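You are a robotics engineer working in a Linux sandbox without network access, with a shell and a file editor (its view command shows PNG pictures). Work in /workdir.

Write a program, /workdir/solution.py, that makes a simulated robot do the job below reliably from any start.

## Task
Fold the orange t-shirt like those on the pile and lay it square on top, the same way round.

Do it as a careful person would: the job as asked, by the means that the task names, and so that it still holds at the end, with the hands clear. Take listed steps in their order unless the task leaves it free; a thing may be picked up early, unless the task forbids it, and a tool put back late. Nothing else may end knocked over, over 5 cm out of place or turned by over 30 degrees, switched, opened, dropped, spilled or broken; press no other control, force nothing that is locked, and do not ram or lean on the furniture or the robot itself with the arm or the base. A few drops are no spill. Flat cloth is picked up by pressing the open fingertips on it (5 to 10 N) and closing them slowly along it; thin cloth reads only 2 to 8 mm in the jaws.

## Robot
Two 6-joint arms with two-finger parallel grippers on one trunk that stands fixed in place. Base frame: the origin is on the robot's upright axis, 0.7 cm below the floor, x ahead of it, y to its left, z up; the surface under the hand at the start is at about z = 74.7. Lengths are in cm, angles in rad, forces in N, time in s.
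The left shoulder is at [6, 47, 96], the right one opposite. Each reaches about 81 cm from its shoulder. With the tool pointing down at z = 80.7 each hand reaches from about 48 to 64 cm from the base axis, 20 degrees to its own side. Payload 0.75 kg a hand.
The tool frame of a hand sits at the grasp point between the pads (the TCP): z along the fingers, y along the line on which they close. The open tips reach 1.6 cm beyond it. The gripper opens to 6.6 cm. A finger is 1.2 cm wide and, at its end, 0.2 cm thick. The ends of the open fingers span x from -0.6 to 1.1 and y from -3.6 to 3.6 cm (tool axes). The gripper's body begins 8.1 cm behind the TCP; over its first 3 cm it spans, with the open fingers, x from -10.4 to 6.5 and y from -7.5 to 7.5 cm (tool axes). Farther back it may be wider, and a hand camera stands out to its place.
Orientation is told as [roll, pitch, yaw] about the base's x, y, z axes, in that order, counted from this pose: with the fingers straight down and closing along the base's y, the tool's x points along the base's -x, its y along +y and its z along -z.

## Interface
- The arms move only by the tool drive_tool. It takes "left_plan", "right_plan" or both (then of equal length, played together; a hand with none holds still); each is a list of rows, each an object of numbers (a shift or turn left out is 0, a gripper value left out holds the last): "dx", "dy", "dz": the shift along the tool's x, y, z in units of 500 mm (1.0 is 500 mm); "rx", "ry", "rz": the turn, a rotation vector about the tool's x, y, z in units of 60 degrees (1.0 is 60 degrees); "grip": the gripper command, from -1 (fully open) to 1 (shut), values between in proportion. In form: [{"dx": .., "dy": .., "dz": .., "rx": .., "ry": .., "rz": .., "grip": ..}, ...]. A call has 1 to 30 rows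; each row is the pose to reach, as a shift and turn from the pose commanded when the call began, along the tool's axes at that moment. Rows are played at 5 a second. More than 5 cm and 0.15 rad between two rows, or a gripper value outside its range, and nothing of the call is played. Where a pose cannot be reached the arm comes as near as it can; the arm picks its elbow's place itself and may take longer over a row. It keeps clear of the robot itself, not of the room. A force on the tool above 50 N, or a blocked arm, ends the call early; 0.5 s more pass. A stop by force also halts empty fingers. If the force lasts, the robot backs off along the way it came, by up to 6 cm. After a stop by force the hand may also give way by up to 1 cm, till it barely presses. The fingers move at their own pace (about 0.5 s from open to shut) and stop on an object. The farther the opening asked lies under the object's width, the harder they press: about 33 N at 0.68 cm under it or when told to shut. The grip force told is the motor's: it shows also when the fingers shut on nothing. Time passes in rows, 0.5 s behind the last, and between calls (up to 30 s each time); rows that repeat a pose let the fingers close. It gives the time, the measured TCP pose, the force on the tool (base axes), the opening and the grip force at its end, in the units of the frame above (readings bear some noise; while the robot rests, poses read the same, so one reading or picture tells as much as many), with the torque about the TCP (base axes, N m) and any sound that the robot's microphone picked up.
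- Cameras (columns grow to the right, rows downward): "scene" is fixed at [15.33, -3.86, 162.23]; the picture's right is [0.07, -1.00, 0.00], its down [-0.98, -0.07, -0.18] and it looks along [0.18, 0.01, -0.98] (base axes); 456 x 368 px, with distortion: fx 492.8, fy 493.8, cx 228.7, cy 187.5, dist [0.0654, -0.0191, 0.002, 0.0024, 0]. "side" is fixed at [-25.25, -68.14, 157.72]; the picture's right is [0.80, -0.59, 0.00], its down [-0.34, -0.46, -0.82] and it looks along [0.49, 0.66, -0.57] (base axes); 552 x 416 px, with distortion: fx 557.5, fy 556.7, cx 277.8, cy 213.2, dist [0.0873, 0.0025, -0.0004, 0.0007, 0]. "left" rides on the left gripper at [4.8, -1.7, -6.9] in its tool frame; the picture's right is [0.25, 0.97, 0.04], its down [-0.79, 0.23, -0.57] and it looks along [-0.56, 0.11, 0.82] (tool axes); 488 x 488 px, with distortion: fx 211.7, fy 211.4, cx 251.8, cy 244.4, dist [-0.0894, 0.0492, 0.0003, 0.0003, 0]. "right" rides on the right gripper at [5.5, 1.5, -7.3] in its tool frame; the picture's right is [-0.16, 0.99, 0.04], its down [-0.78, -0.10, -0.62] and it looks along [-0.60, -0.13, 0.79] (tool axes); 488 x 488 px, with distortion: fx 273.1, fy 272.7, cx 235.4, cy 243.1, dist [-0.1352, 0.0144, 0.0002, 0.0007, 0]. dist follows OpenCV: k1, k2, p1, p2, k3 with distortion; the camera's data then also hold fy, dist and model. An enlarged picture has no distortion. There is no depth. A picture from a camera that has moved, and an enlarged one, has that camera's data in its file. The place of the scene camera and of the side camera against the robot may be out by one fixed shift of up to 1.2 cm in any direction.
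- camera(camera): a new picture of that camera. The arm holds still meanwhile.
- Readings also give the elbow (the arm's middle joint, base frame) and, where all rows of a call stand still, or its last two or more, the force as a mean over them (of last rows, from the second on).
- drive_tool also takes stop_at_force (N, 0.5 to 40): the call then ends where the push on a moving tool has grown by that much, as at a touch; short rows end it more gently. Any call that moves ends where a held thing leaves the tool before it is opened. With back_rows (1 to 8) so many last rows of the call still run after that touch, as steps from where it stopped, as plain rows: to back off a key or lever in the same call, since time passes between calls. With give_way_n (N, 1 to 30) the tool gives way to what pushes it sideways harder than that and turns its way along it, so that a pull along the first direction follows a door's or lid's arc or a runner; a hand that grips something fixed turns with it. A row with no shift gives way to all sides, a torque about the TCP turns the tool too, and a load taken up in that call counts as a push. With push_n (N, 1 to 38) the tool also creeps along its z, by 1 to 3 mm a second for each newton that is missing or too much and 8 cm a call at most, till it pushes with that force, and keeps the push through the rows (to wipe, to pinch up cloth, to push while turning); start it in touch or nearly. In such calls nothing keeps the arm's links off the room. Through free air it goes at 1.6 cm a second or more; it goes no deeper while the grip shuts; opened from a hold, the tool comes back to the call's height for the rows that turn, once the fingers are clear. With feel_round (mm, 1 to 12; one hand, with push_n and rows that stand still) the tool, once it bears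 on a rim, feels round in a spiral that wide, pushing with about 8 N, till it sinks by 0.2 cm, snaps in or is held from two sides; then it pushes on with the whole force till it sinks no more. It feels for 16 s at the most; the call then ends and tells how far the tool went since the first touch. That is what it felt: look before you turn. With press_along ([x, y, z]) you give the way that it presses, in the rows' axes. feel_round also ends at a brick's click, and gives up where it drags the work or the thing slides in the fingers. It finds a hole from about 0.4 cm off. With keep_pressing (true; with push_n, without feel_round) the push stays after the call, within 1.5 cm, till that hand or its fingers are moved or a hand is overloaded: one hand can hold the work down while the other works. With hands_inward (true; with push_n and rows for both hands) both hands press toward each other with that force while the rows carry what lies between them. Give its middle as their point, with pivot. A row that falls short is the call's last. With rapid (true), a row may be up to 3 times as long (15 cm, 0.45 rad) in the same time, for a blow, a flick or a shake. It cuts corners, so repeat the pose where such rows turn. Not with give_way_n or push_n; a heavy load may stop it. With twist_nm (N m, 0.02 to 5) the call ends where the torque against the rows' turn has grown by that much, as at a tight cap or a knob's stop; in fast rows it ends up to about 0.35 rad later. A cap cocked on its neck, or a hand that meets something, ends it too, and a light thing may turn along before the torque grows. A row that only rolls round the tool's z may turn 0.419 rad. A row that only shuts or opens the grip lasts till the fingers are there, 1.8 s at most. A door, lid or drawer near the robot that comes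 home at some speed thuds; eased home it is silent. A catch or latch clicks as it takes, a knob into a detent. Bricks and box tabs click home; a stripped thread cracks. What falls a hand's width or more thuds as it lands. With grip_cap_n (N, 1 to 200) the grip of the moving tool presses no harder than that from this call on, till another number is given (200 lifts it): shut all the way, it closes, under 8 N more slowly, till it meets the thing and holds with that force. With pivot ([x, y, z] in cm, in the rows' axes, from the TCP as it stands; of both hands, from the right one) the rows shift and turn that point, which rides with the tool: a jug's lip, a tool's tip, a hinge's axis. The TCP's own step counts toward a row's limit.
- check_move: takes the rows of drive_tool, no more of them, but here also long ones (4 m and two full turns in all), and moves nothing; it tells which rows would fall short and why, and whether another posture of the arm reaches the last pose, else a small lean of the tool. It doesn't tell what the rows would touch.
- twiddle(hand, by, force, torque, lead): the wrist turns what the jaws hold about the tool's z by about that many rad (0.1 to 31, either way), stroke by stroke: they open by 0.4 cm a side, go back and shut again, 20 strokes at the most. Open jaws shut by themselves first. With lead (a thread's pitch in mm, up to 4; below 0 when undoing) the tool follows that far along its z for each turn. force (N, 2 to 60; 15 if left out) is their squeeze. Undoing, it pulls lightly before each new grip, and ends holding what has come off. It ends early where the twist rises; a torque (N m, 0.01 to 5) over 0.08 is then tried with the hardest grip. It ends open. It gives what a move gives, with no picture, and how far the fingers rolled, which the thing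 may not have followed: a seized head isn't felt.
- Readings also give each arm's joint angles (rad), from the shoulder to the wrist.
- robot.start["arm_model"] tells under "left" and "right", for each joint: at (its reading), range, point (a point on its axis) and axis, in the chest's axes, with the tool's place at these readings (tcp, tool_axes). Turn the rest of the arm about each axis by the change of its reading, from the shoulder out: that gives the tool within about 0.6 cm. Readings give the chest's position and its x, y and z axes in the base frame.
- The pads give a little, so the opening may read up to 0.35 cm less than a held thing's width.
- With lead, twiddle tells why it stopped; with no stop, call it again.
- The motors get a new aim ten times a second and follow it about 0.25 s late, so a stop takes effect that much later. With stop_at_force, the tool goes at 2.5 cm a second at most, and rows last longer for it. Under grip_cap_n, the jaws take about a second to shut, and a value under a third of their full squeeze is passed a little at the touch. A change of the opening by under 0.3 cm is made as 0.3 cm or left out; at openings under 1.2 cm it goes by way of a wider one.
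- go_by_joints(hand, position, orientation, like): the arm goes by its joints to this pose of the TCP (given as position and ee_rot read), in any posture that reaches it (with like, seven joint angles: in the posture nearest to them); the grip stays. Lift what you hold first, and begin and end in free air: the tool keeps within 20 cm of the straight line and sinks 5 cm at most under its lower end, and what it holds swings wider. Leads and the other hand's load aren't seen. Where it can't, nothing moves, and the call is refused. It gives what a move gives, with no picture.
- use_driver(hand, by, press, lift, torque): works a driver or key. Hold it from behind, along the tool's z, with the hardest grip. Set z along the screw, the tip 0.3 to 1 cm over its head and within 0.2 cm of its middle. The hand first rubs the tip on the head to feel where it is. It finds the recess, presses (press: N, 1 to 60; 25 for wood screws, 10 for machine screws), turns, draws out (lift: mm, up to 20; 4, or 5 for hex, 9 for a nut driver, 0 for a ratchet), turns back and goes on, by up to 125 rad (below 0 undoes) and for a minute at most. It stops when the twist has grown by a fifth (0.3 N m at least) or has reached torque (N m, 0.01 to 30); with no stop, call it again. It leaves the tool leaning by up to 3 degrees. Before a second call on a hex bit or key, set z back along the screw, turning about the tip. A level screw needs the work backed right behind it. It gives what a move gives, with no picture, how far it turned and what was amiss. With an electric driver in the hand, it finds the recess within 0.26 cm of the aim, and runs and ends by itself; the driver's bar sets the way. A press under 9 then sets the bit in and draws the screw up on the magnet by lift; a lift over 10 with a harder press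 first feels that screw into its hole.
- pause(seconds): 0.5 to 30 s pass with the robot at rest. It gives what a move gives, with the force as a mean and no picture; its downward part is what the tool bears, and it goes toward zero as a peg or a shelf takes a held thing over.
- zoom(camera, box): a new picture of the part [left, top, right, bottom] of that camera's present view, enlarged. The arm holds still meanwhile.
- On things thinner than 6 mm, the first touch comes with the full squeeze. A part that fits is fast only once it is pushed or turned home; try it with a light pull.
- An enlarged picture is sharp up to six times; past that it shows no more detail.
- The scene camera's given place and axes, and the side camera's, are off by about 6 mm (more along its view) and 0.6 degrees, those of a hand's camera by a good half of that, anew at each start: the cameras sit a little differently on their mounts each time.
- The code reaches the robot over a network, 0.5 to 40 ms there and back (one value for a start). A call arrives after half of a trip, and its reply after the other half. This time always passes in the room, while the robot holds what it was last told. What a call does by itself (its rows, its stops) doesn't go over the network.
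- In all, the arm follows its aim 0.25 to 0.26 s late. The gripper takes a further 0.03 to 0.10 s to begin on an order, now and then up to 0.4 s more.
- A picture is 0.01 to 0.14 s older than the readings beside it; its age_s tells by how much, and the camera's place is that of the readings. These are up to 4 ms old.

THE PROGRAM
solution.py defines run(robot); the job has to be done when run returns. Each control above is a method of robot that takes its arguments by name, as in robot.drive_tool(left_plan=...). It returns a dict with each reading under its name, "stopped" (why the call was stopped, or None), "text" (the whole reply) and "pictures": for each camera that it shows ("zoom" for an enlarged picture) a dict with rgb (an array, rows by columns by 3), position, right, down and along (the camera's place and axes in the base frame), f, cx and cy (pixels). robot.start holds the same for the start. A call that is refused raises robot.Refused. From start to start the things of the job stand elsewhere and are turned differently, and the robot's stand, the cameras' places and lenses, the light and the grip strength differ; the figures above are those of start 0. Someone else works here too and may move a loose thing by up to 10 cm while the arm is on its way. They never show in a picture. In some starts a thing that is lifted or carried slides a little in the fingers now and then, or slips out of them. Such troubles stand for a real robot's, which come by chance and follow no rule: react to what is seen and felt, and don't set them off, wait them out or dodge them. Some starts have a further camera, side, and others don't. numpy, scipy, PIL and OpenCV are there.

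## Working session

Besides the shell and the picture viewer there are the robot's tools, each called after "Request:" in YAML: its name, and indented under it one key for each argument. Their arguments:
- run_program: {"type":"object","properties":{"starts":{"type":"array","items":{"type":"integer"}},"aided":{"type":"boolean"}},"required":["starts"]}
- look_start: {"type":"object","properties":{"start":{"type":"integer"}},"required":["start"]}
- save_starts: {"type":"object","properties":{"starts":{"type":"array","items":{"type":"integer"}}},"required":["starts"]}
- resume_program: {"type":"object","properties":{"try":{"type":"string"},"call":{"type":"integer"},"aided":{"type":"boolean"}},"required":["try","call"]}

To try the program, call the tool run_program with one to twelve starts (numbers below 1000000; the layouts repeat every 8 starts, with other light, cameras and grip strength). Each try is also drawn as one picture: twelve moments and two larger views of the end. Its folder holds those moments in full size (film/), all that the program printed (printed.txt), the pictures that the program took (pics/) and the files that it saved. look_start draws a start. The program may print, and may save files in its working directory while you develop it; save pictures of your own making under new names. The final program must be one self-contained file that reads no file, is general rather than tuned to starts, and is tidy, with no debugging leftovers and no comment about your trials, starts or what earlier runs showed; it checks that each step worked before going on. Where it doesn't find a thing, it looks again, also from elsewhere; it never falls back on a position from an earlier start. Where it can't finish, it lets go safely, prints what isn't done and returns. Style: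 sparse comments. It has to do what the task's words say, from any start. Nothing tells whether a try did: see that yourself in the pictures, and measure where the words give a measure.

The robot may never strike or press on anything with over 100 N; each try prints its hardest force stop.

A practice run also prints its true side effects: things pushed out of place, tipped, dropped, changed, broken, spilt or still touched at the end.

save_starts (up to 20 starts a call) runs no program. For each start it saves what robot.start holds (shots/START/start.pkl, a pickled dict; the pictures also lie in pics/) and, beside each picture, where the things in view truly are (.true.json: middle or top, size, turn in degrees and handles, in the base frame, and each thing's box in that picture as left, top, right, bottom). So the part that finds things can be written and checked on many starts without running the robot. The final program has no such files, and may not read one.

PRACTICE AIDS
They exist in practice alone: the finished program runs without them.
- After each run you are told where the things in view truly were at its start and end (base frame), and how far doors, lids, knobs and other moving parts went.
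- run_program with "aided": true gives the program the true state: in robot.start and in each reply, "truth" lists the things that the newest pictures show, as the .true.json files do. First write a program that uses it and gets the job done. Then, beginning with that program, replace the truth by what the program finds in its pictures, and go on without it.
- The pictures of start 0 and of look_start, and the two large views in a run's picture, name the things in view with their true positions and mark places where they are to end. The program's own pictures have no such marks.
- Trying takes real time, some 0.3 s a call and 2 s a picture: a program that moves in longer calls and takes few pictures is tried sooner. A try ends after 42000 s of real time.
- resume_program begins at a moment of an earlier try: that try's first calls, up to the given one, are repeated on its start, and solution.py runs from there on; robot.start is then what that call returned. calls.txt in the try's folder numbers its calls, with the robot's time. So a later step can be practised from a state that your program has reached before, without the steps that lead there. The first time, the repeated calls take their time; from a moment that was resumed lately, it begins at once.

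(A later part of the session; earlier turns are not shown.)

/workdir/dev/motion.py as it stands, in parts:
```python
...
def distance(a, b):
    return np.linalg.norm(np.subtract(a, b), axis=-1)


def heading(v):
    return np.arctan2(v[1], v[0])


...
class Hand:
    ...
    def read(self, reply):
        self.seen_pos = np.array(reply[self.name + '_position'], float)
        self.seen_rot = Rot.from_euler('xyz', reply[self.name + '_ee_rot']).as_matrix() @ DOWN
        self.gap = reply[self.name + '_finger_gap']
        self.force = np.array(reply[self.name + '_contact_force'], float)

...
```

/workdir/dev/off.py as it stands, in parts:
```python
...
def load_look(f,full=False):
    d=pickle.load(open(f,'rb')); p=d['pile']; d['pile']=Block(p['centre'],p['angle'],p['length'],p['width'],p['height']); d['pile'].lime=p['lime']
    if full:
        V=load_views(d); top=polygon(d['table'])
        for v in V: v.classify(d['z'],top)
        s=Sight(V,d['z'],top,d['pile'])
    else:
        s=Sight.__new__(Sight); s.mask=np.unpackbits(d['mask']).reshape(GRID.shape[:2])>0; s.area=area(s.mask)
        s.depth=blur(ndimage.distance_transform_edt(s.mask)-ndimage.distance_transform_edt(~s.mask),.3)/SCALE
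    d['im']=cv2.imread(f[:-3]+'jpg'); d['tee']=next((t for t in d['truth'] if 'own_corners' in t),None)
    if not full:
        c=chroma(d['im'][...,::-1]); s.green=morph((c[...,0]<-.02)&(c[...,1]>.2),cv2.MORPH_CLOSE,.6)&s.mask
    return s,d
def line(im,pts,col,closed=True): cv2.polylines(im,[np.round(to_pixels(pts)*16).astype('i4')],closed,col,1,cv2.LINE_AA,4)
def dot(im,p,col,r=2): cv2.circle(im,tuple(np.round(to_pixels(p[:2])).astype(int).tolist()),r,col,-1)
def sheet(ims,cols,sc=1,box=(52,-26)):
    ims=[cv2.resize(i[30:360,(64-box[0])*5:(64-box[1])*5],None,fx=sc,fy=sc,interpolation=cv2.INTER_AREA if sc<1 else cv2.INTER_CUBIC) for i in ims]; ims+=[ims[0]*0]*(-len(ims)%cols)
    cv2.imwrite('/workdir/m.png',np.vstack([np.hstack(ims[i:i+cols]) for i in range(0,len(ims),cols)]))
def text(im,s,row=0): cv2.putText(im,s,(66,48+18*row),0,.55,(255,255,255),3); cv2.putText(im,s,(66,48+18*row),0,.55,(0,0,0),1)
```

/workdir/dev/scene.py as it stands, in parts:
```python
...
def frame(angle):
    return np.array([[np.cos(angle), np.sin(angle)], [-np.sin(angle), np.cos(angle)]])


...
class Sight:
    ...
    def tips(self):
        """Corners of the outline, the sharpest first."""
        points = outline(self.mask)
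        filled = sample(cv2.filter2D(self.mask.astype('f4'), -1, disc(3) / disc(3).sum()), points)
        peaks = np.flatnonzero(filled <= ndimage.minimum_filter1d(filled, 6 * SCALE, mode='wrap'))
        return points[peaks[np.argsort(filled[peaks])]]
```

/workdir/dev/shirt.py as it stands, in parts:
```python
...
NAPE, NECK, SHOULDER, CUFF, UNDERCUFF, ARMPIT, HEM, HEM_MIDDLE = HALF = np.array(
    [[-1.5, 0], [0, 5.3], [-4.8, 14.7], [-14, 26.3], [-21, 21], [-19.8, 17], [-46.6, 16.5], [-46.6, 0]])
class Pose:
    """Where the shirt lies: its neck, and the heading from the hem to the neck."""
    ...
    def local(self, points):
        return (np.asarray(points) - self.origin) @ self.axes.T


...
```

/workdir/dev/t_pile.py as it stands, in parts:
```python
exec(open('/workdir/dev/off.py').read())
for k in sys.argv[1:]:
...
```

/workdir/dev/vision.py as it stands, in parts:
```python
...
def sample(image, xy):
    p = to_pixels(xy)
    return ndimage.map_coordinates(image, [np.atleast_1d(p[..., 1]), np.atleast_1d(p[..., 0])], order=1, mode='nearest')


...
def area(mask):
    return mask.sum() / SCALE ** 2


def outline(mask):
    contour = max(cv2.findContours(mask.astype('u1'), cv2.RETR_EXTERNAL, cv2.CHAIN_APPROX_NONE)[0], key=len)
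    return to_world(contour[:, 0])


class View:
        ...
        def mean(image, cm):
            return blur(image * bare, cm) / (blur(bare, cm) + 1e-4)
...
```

View /workdir/m.png

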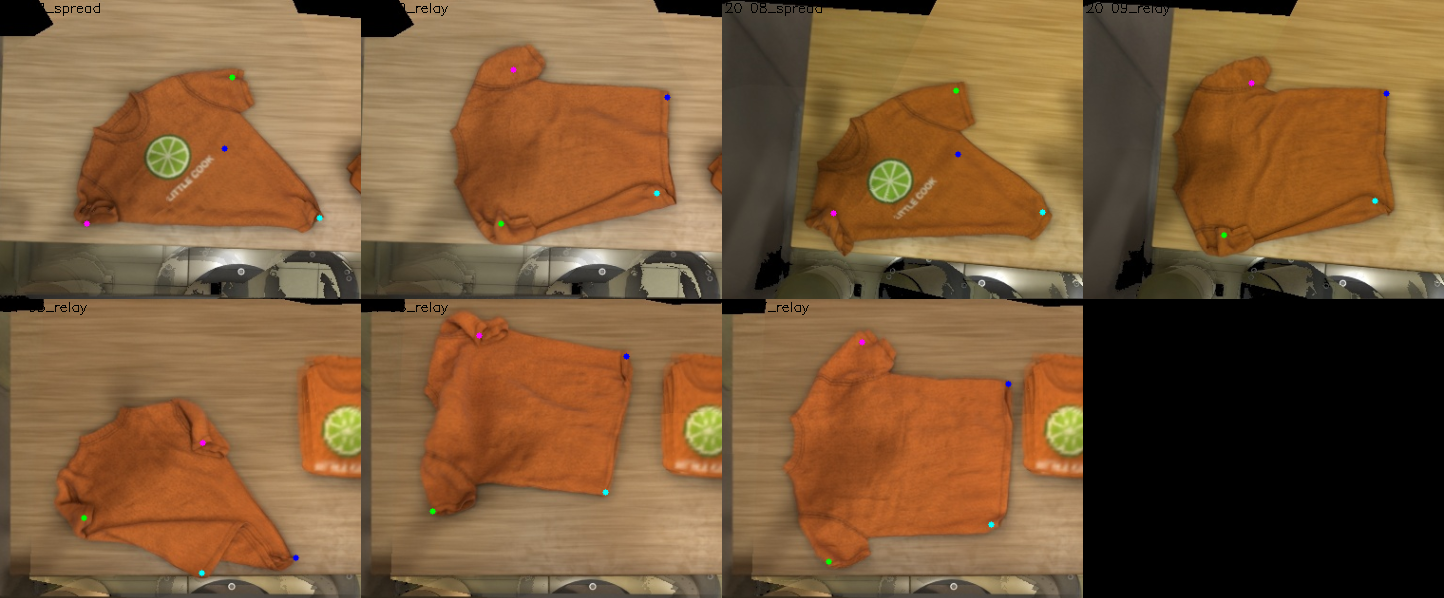

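```bash
cd /workdir/runs; grep -hE '^(SCAN|scan)' 010_*/log.txt; grep -h -m2 -E '^   (0 180|0 0) ' 010_start16/log.txt | cut -c1-330; grep -h 'table z' 007_*/log.txt | cut -c1-120; grep -h '!' 00[789]*/log.txt | grep -v 'changed by as much' | grep -v 'out of reach' | cut -c1-200 | sort | uniq -c | sort -rn | head -5
```

```text
SCAN -2 0
scan -90 ok ok ok 13 ok ok ok ok ok ok ok
scan -60 ok ok ok 13 10 ok ok ok ok ok ok
scan -30 ok ok ok 13 10 ok ok ok ok ok ok
scan 0 ok ok ok 13 10 ok ok ok ok ok ok
scan 30 ok ok ok 13 10 ok ok ok ok ok ok
scan 60 ok ok ok 13 10 ok ok ok ok ok ok
scan 90 ok ok ok 13 ok ok ok ok ok ok ok
SCAN -10 15
scan -90 ok ok ok 11 17 14 ok ok ok ok ok
scan -60 ok ok ok 11 18 15 ok ok ok ok ok
scan -30 ok ok ok 11 17 14 ok ok ok ok ok
scan 0 ok ok ok 11 17 14 ok ok ok ok ok
scan 30 ok ok ok 11 17 14 ok ok ok ok ok
scan 60 ok ok ok 11 18 15 ok ok ok ok ok
scan 90 ok ok ok 11 17 14 ok ok ok ok ok
SCAN 18 2
scan -90 ok ok ok ok ok ok ok ok ok ok 24
scan -60 ok ok ok ok ok ok ok ok ok ok 24
scan -30 ok ok ok ok ok ok ok ok ok ok 24
scan 0 ok ok ok ok ok ok ok ok ok ok 24
scan 30 ok ok ok ok ok ok ok ok ok ok 24
scan 60 ok ok ok ok ok ok ok ok ok ok 24
scan 90 ok ok ok ok ok ok ok ok ok ok 24
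   0 0 left hand would fall short: row 9, 10, 11, 12 (row 9: the arm would meet the other arm; short by 0.4 cm and 0.0 rad; another posture of the arm reaches the last pose)
   0 180 every row is in reach
table z 74.64 stereo 75.12 [[22.0, -69.0], [78.0, -65.0], [70.0, 43.0], [14.0, 40.0]]
table z 74.94 stereo 73.43 [[24.0, -62.0], [85.0, -60.0], [82.0, 52.0], [21.0, 51.0]]
table z 73.75 stereo 74.74 [[26.0, -54.0], [75.0, -56.0], [79.0, 52.0], [30.0, 54.0]]
table z 73.97 stereo 74.42 [[11.0, -67.0], [70.0, -73.0], [83.0, 35.0], [24.0, 42.0]]
table z 73.94 stereo 74.57 [[17.0, -68.0], [76.0, -74.0], [87.0, 34.0], [28.0, 40.0]]
table z 73.85 stereo 74.35 [[22.0, -57.0], [81.0, -57.0], [81.0, 52.0], [21.0, 51.0]]
table z 73.33 stereo 74.35 [[31.0, -65.0], [85.0, -58.0], [70.0, 49.0], [16.0, 42.0]]
table z 73.38 stereo 71.66 [[13.0, -67.0], [73.0, -71.0], [81.0, 41.0], [20.0, 45.0]]
table z 74.63 stereo 76.18 [[22.0, -67.0], [76.0, -65.0], [70.0, 42.0], [16.0, 39.0]]
table z 74.94 stereo 74.08 [[24.0, -61.0], [79.0, -60.0], [76.0, 51.0], [21.0, 50.0]]
table z 74.04 stereo 73.27 [[28.0, -56.0], [75.0, -56.0], [75.0, 54.0], [28.0, 54.0]]
table z 73.96 stereo 72.88 [[12.0, -69.0], [73.0, -75.0], [84.0, 36.0], [24.0, 43.0]]
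```

```bash
cd /workdir/dev; cat >> shirt.py <<'E'


class Side:
    """One side of the shirt, from its hem corner to its cuff; sign is that of its across values."""

    def __init__(self, pose, sign, cuff, hem, sleeve):
        self.pose, self.sign, self.cuff, self.hem, self.sleeve = pose, sign, cuff, hem, sleeve
        self.out = sign * pose.axes[1]


def find_sides(sight):
    """Stretches of the outline that run straight from a corner to an armpit and on round a sleeve."""
    ring = ndimage.gaussian_filter1d(outline(sight.mask), 2, axis=0, mode='wrap')
    sides = []
    for tip in sight.tips()[:9]:
        for way in (1, -1):
            run = np.roll(ring, -np.argmin(distance(ring, tip)), 0)[::way]
            lengths = np.cumsum(distance(run, np.roll(run, 1, 0)))
            run = np.column_stack([np.interp(np.arange(0, 60, .5), lengths, values) for values in run.T])
            seam = run[12:43]
            axis = np.linalg.svd(seam - seam.mean(0))[2][0]
            axes = frame(heading(axis * np.sign(axis @ (seam[-1] - seam[0]))))
            sign = -np.sign(np.sum(sample(sight.depth, seam + axes[1]) - sample(sight.depth, seam - axes[1])))
            corner = seam.mean(0) + axes[0] * ((tip - seam.mean(0)) @ axes[0])
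            pose = Pose(*(corner - HEM * [1, sign] @ axes), heading(axes[0]))
            a, c = (pose.local(run) * [1, sign]).T
            top = 50 + np.argmax((c + .25 * a)[50:105])
            rise = max(c[k + 10] - c[k] for k in range(36, 64))
            if np.ptp(c[12:43]) < 1.6 and -5 < c[0] - HEM[1] < 2.5 and rise > 3 and 21 < c[top] < 32 and -27 < a[top] < -7:
                if all(distance(run[top], s.cuff) > 4 or s.sign != sign for s in sides):
                    sides.append(Side(pose, sign, run[top], tip, run[top + 10]))
    return sides
E
cat > t_side.py <<'E'
exec(open('/workdir/dev/off.py').read())
import re
ims=[]
for f in sorted(sum((glob.glob(f'/workdir/runs/{r}_*/look*.pkl') for r in sys.argv[1].split(',')),[])):
    if not re.search(sys.argv[2],f): continue
    try: s,d=load_look(f)
    except Exception as e: continue
    if s.area<float(sys.argv[3]): continue
    S=find_sides(s); im=d['im']; C=np.array(d['tee']['own_corners'])[:,:2] if d['tee'] else np.zeros((4,2)); line(im,outline(s.mask),(255,255,255))
    out=[]
    for q in S:
        e=min(max(distance(q.hem,C[h]),distance(q.cuff,C[c])) for h,c in ((1,2),(0,3)))
        line(im,[q.hem,q.cuff,q.sleeve],(255,0,0) if e<8 else (0,0,0),False); dot(im,q.cuff,(0,255,0),4); out.append((int(q.sign),round(e),q.pose.local(q.cuff).round().tolist()))
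    text(im,'%s %s a%d g%d'%(f.split('/')[-2][2:].replace('_start',':'),f.split('look')[-1][:2],s.area,area(s.green))); ims.append(im)
sheet(ims,int(sys.argv[4]),float(sys.argv[5])); print(len(ims))
E
python3 t_side.py 006,007 'spread|relay|lay' 600 9 .48
```

```text
32
```

View /workdir/m.png

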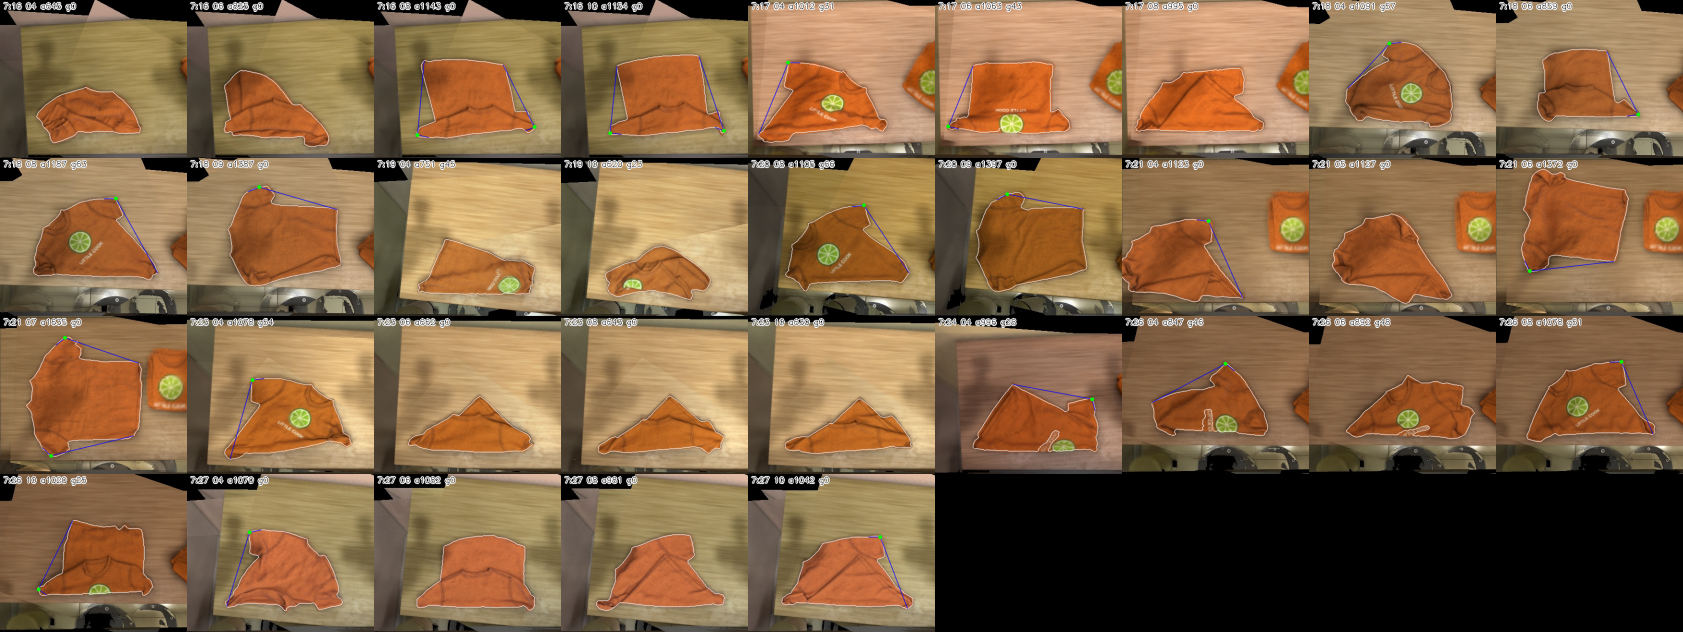

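```bash
cd /workdir/dev; python3 - <<'E'
s=open('shirt.py').read()
s=s.replace("seam = run[12:43]","seam = run[10:36]").replace("top = 50 + np.argmax((c + .25 * a)[50:105])","top = 44 + np.argmax((c + .25 * a)[44:105])").replace("for k in range(36, 64))","for k in range(32, 64))")
s=s.replace("if np.ptp(c[12:43]) < 1.6 and -5 < c[0] - HEM[1] < 2.5 and rise > 3 and 21 < c[top] < 32 and -27 < a[top] < -7:","if np.ptp(c[10:36]) < 1.5 and -5 < c[0] - HEM[1] < 2.5 and rise > 3 and 21 < c[top] < 33 and -28 < a[top] < -7:")
open('shirt.py','w').write(s)
E
python3 t_side.py 007 'spread|relay|lay|drag' 600 9 .4
```

```text
35
```

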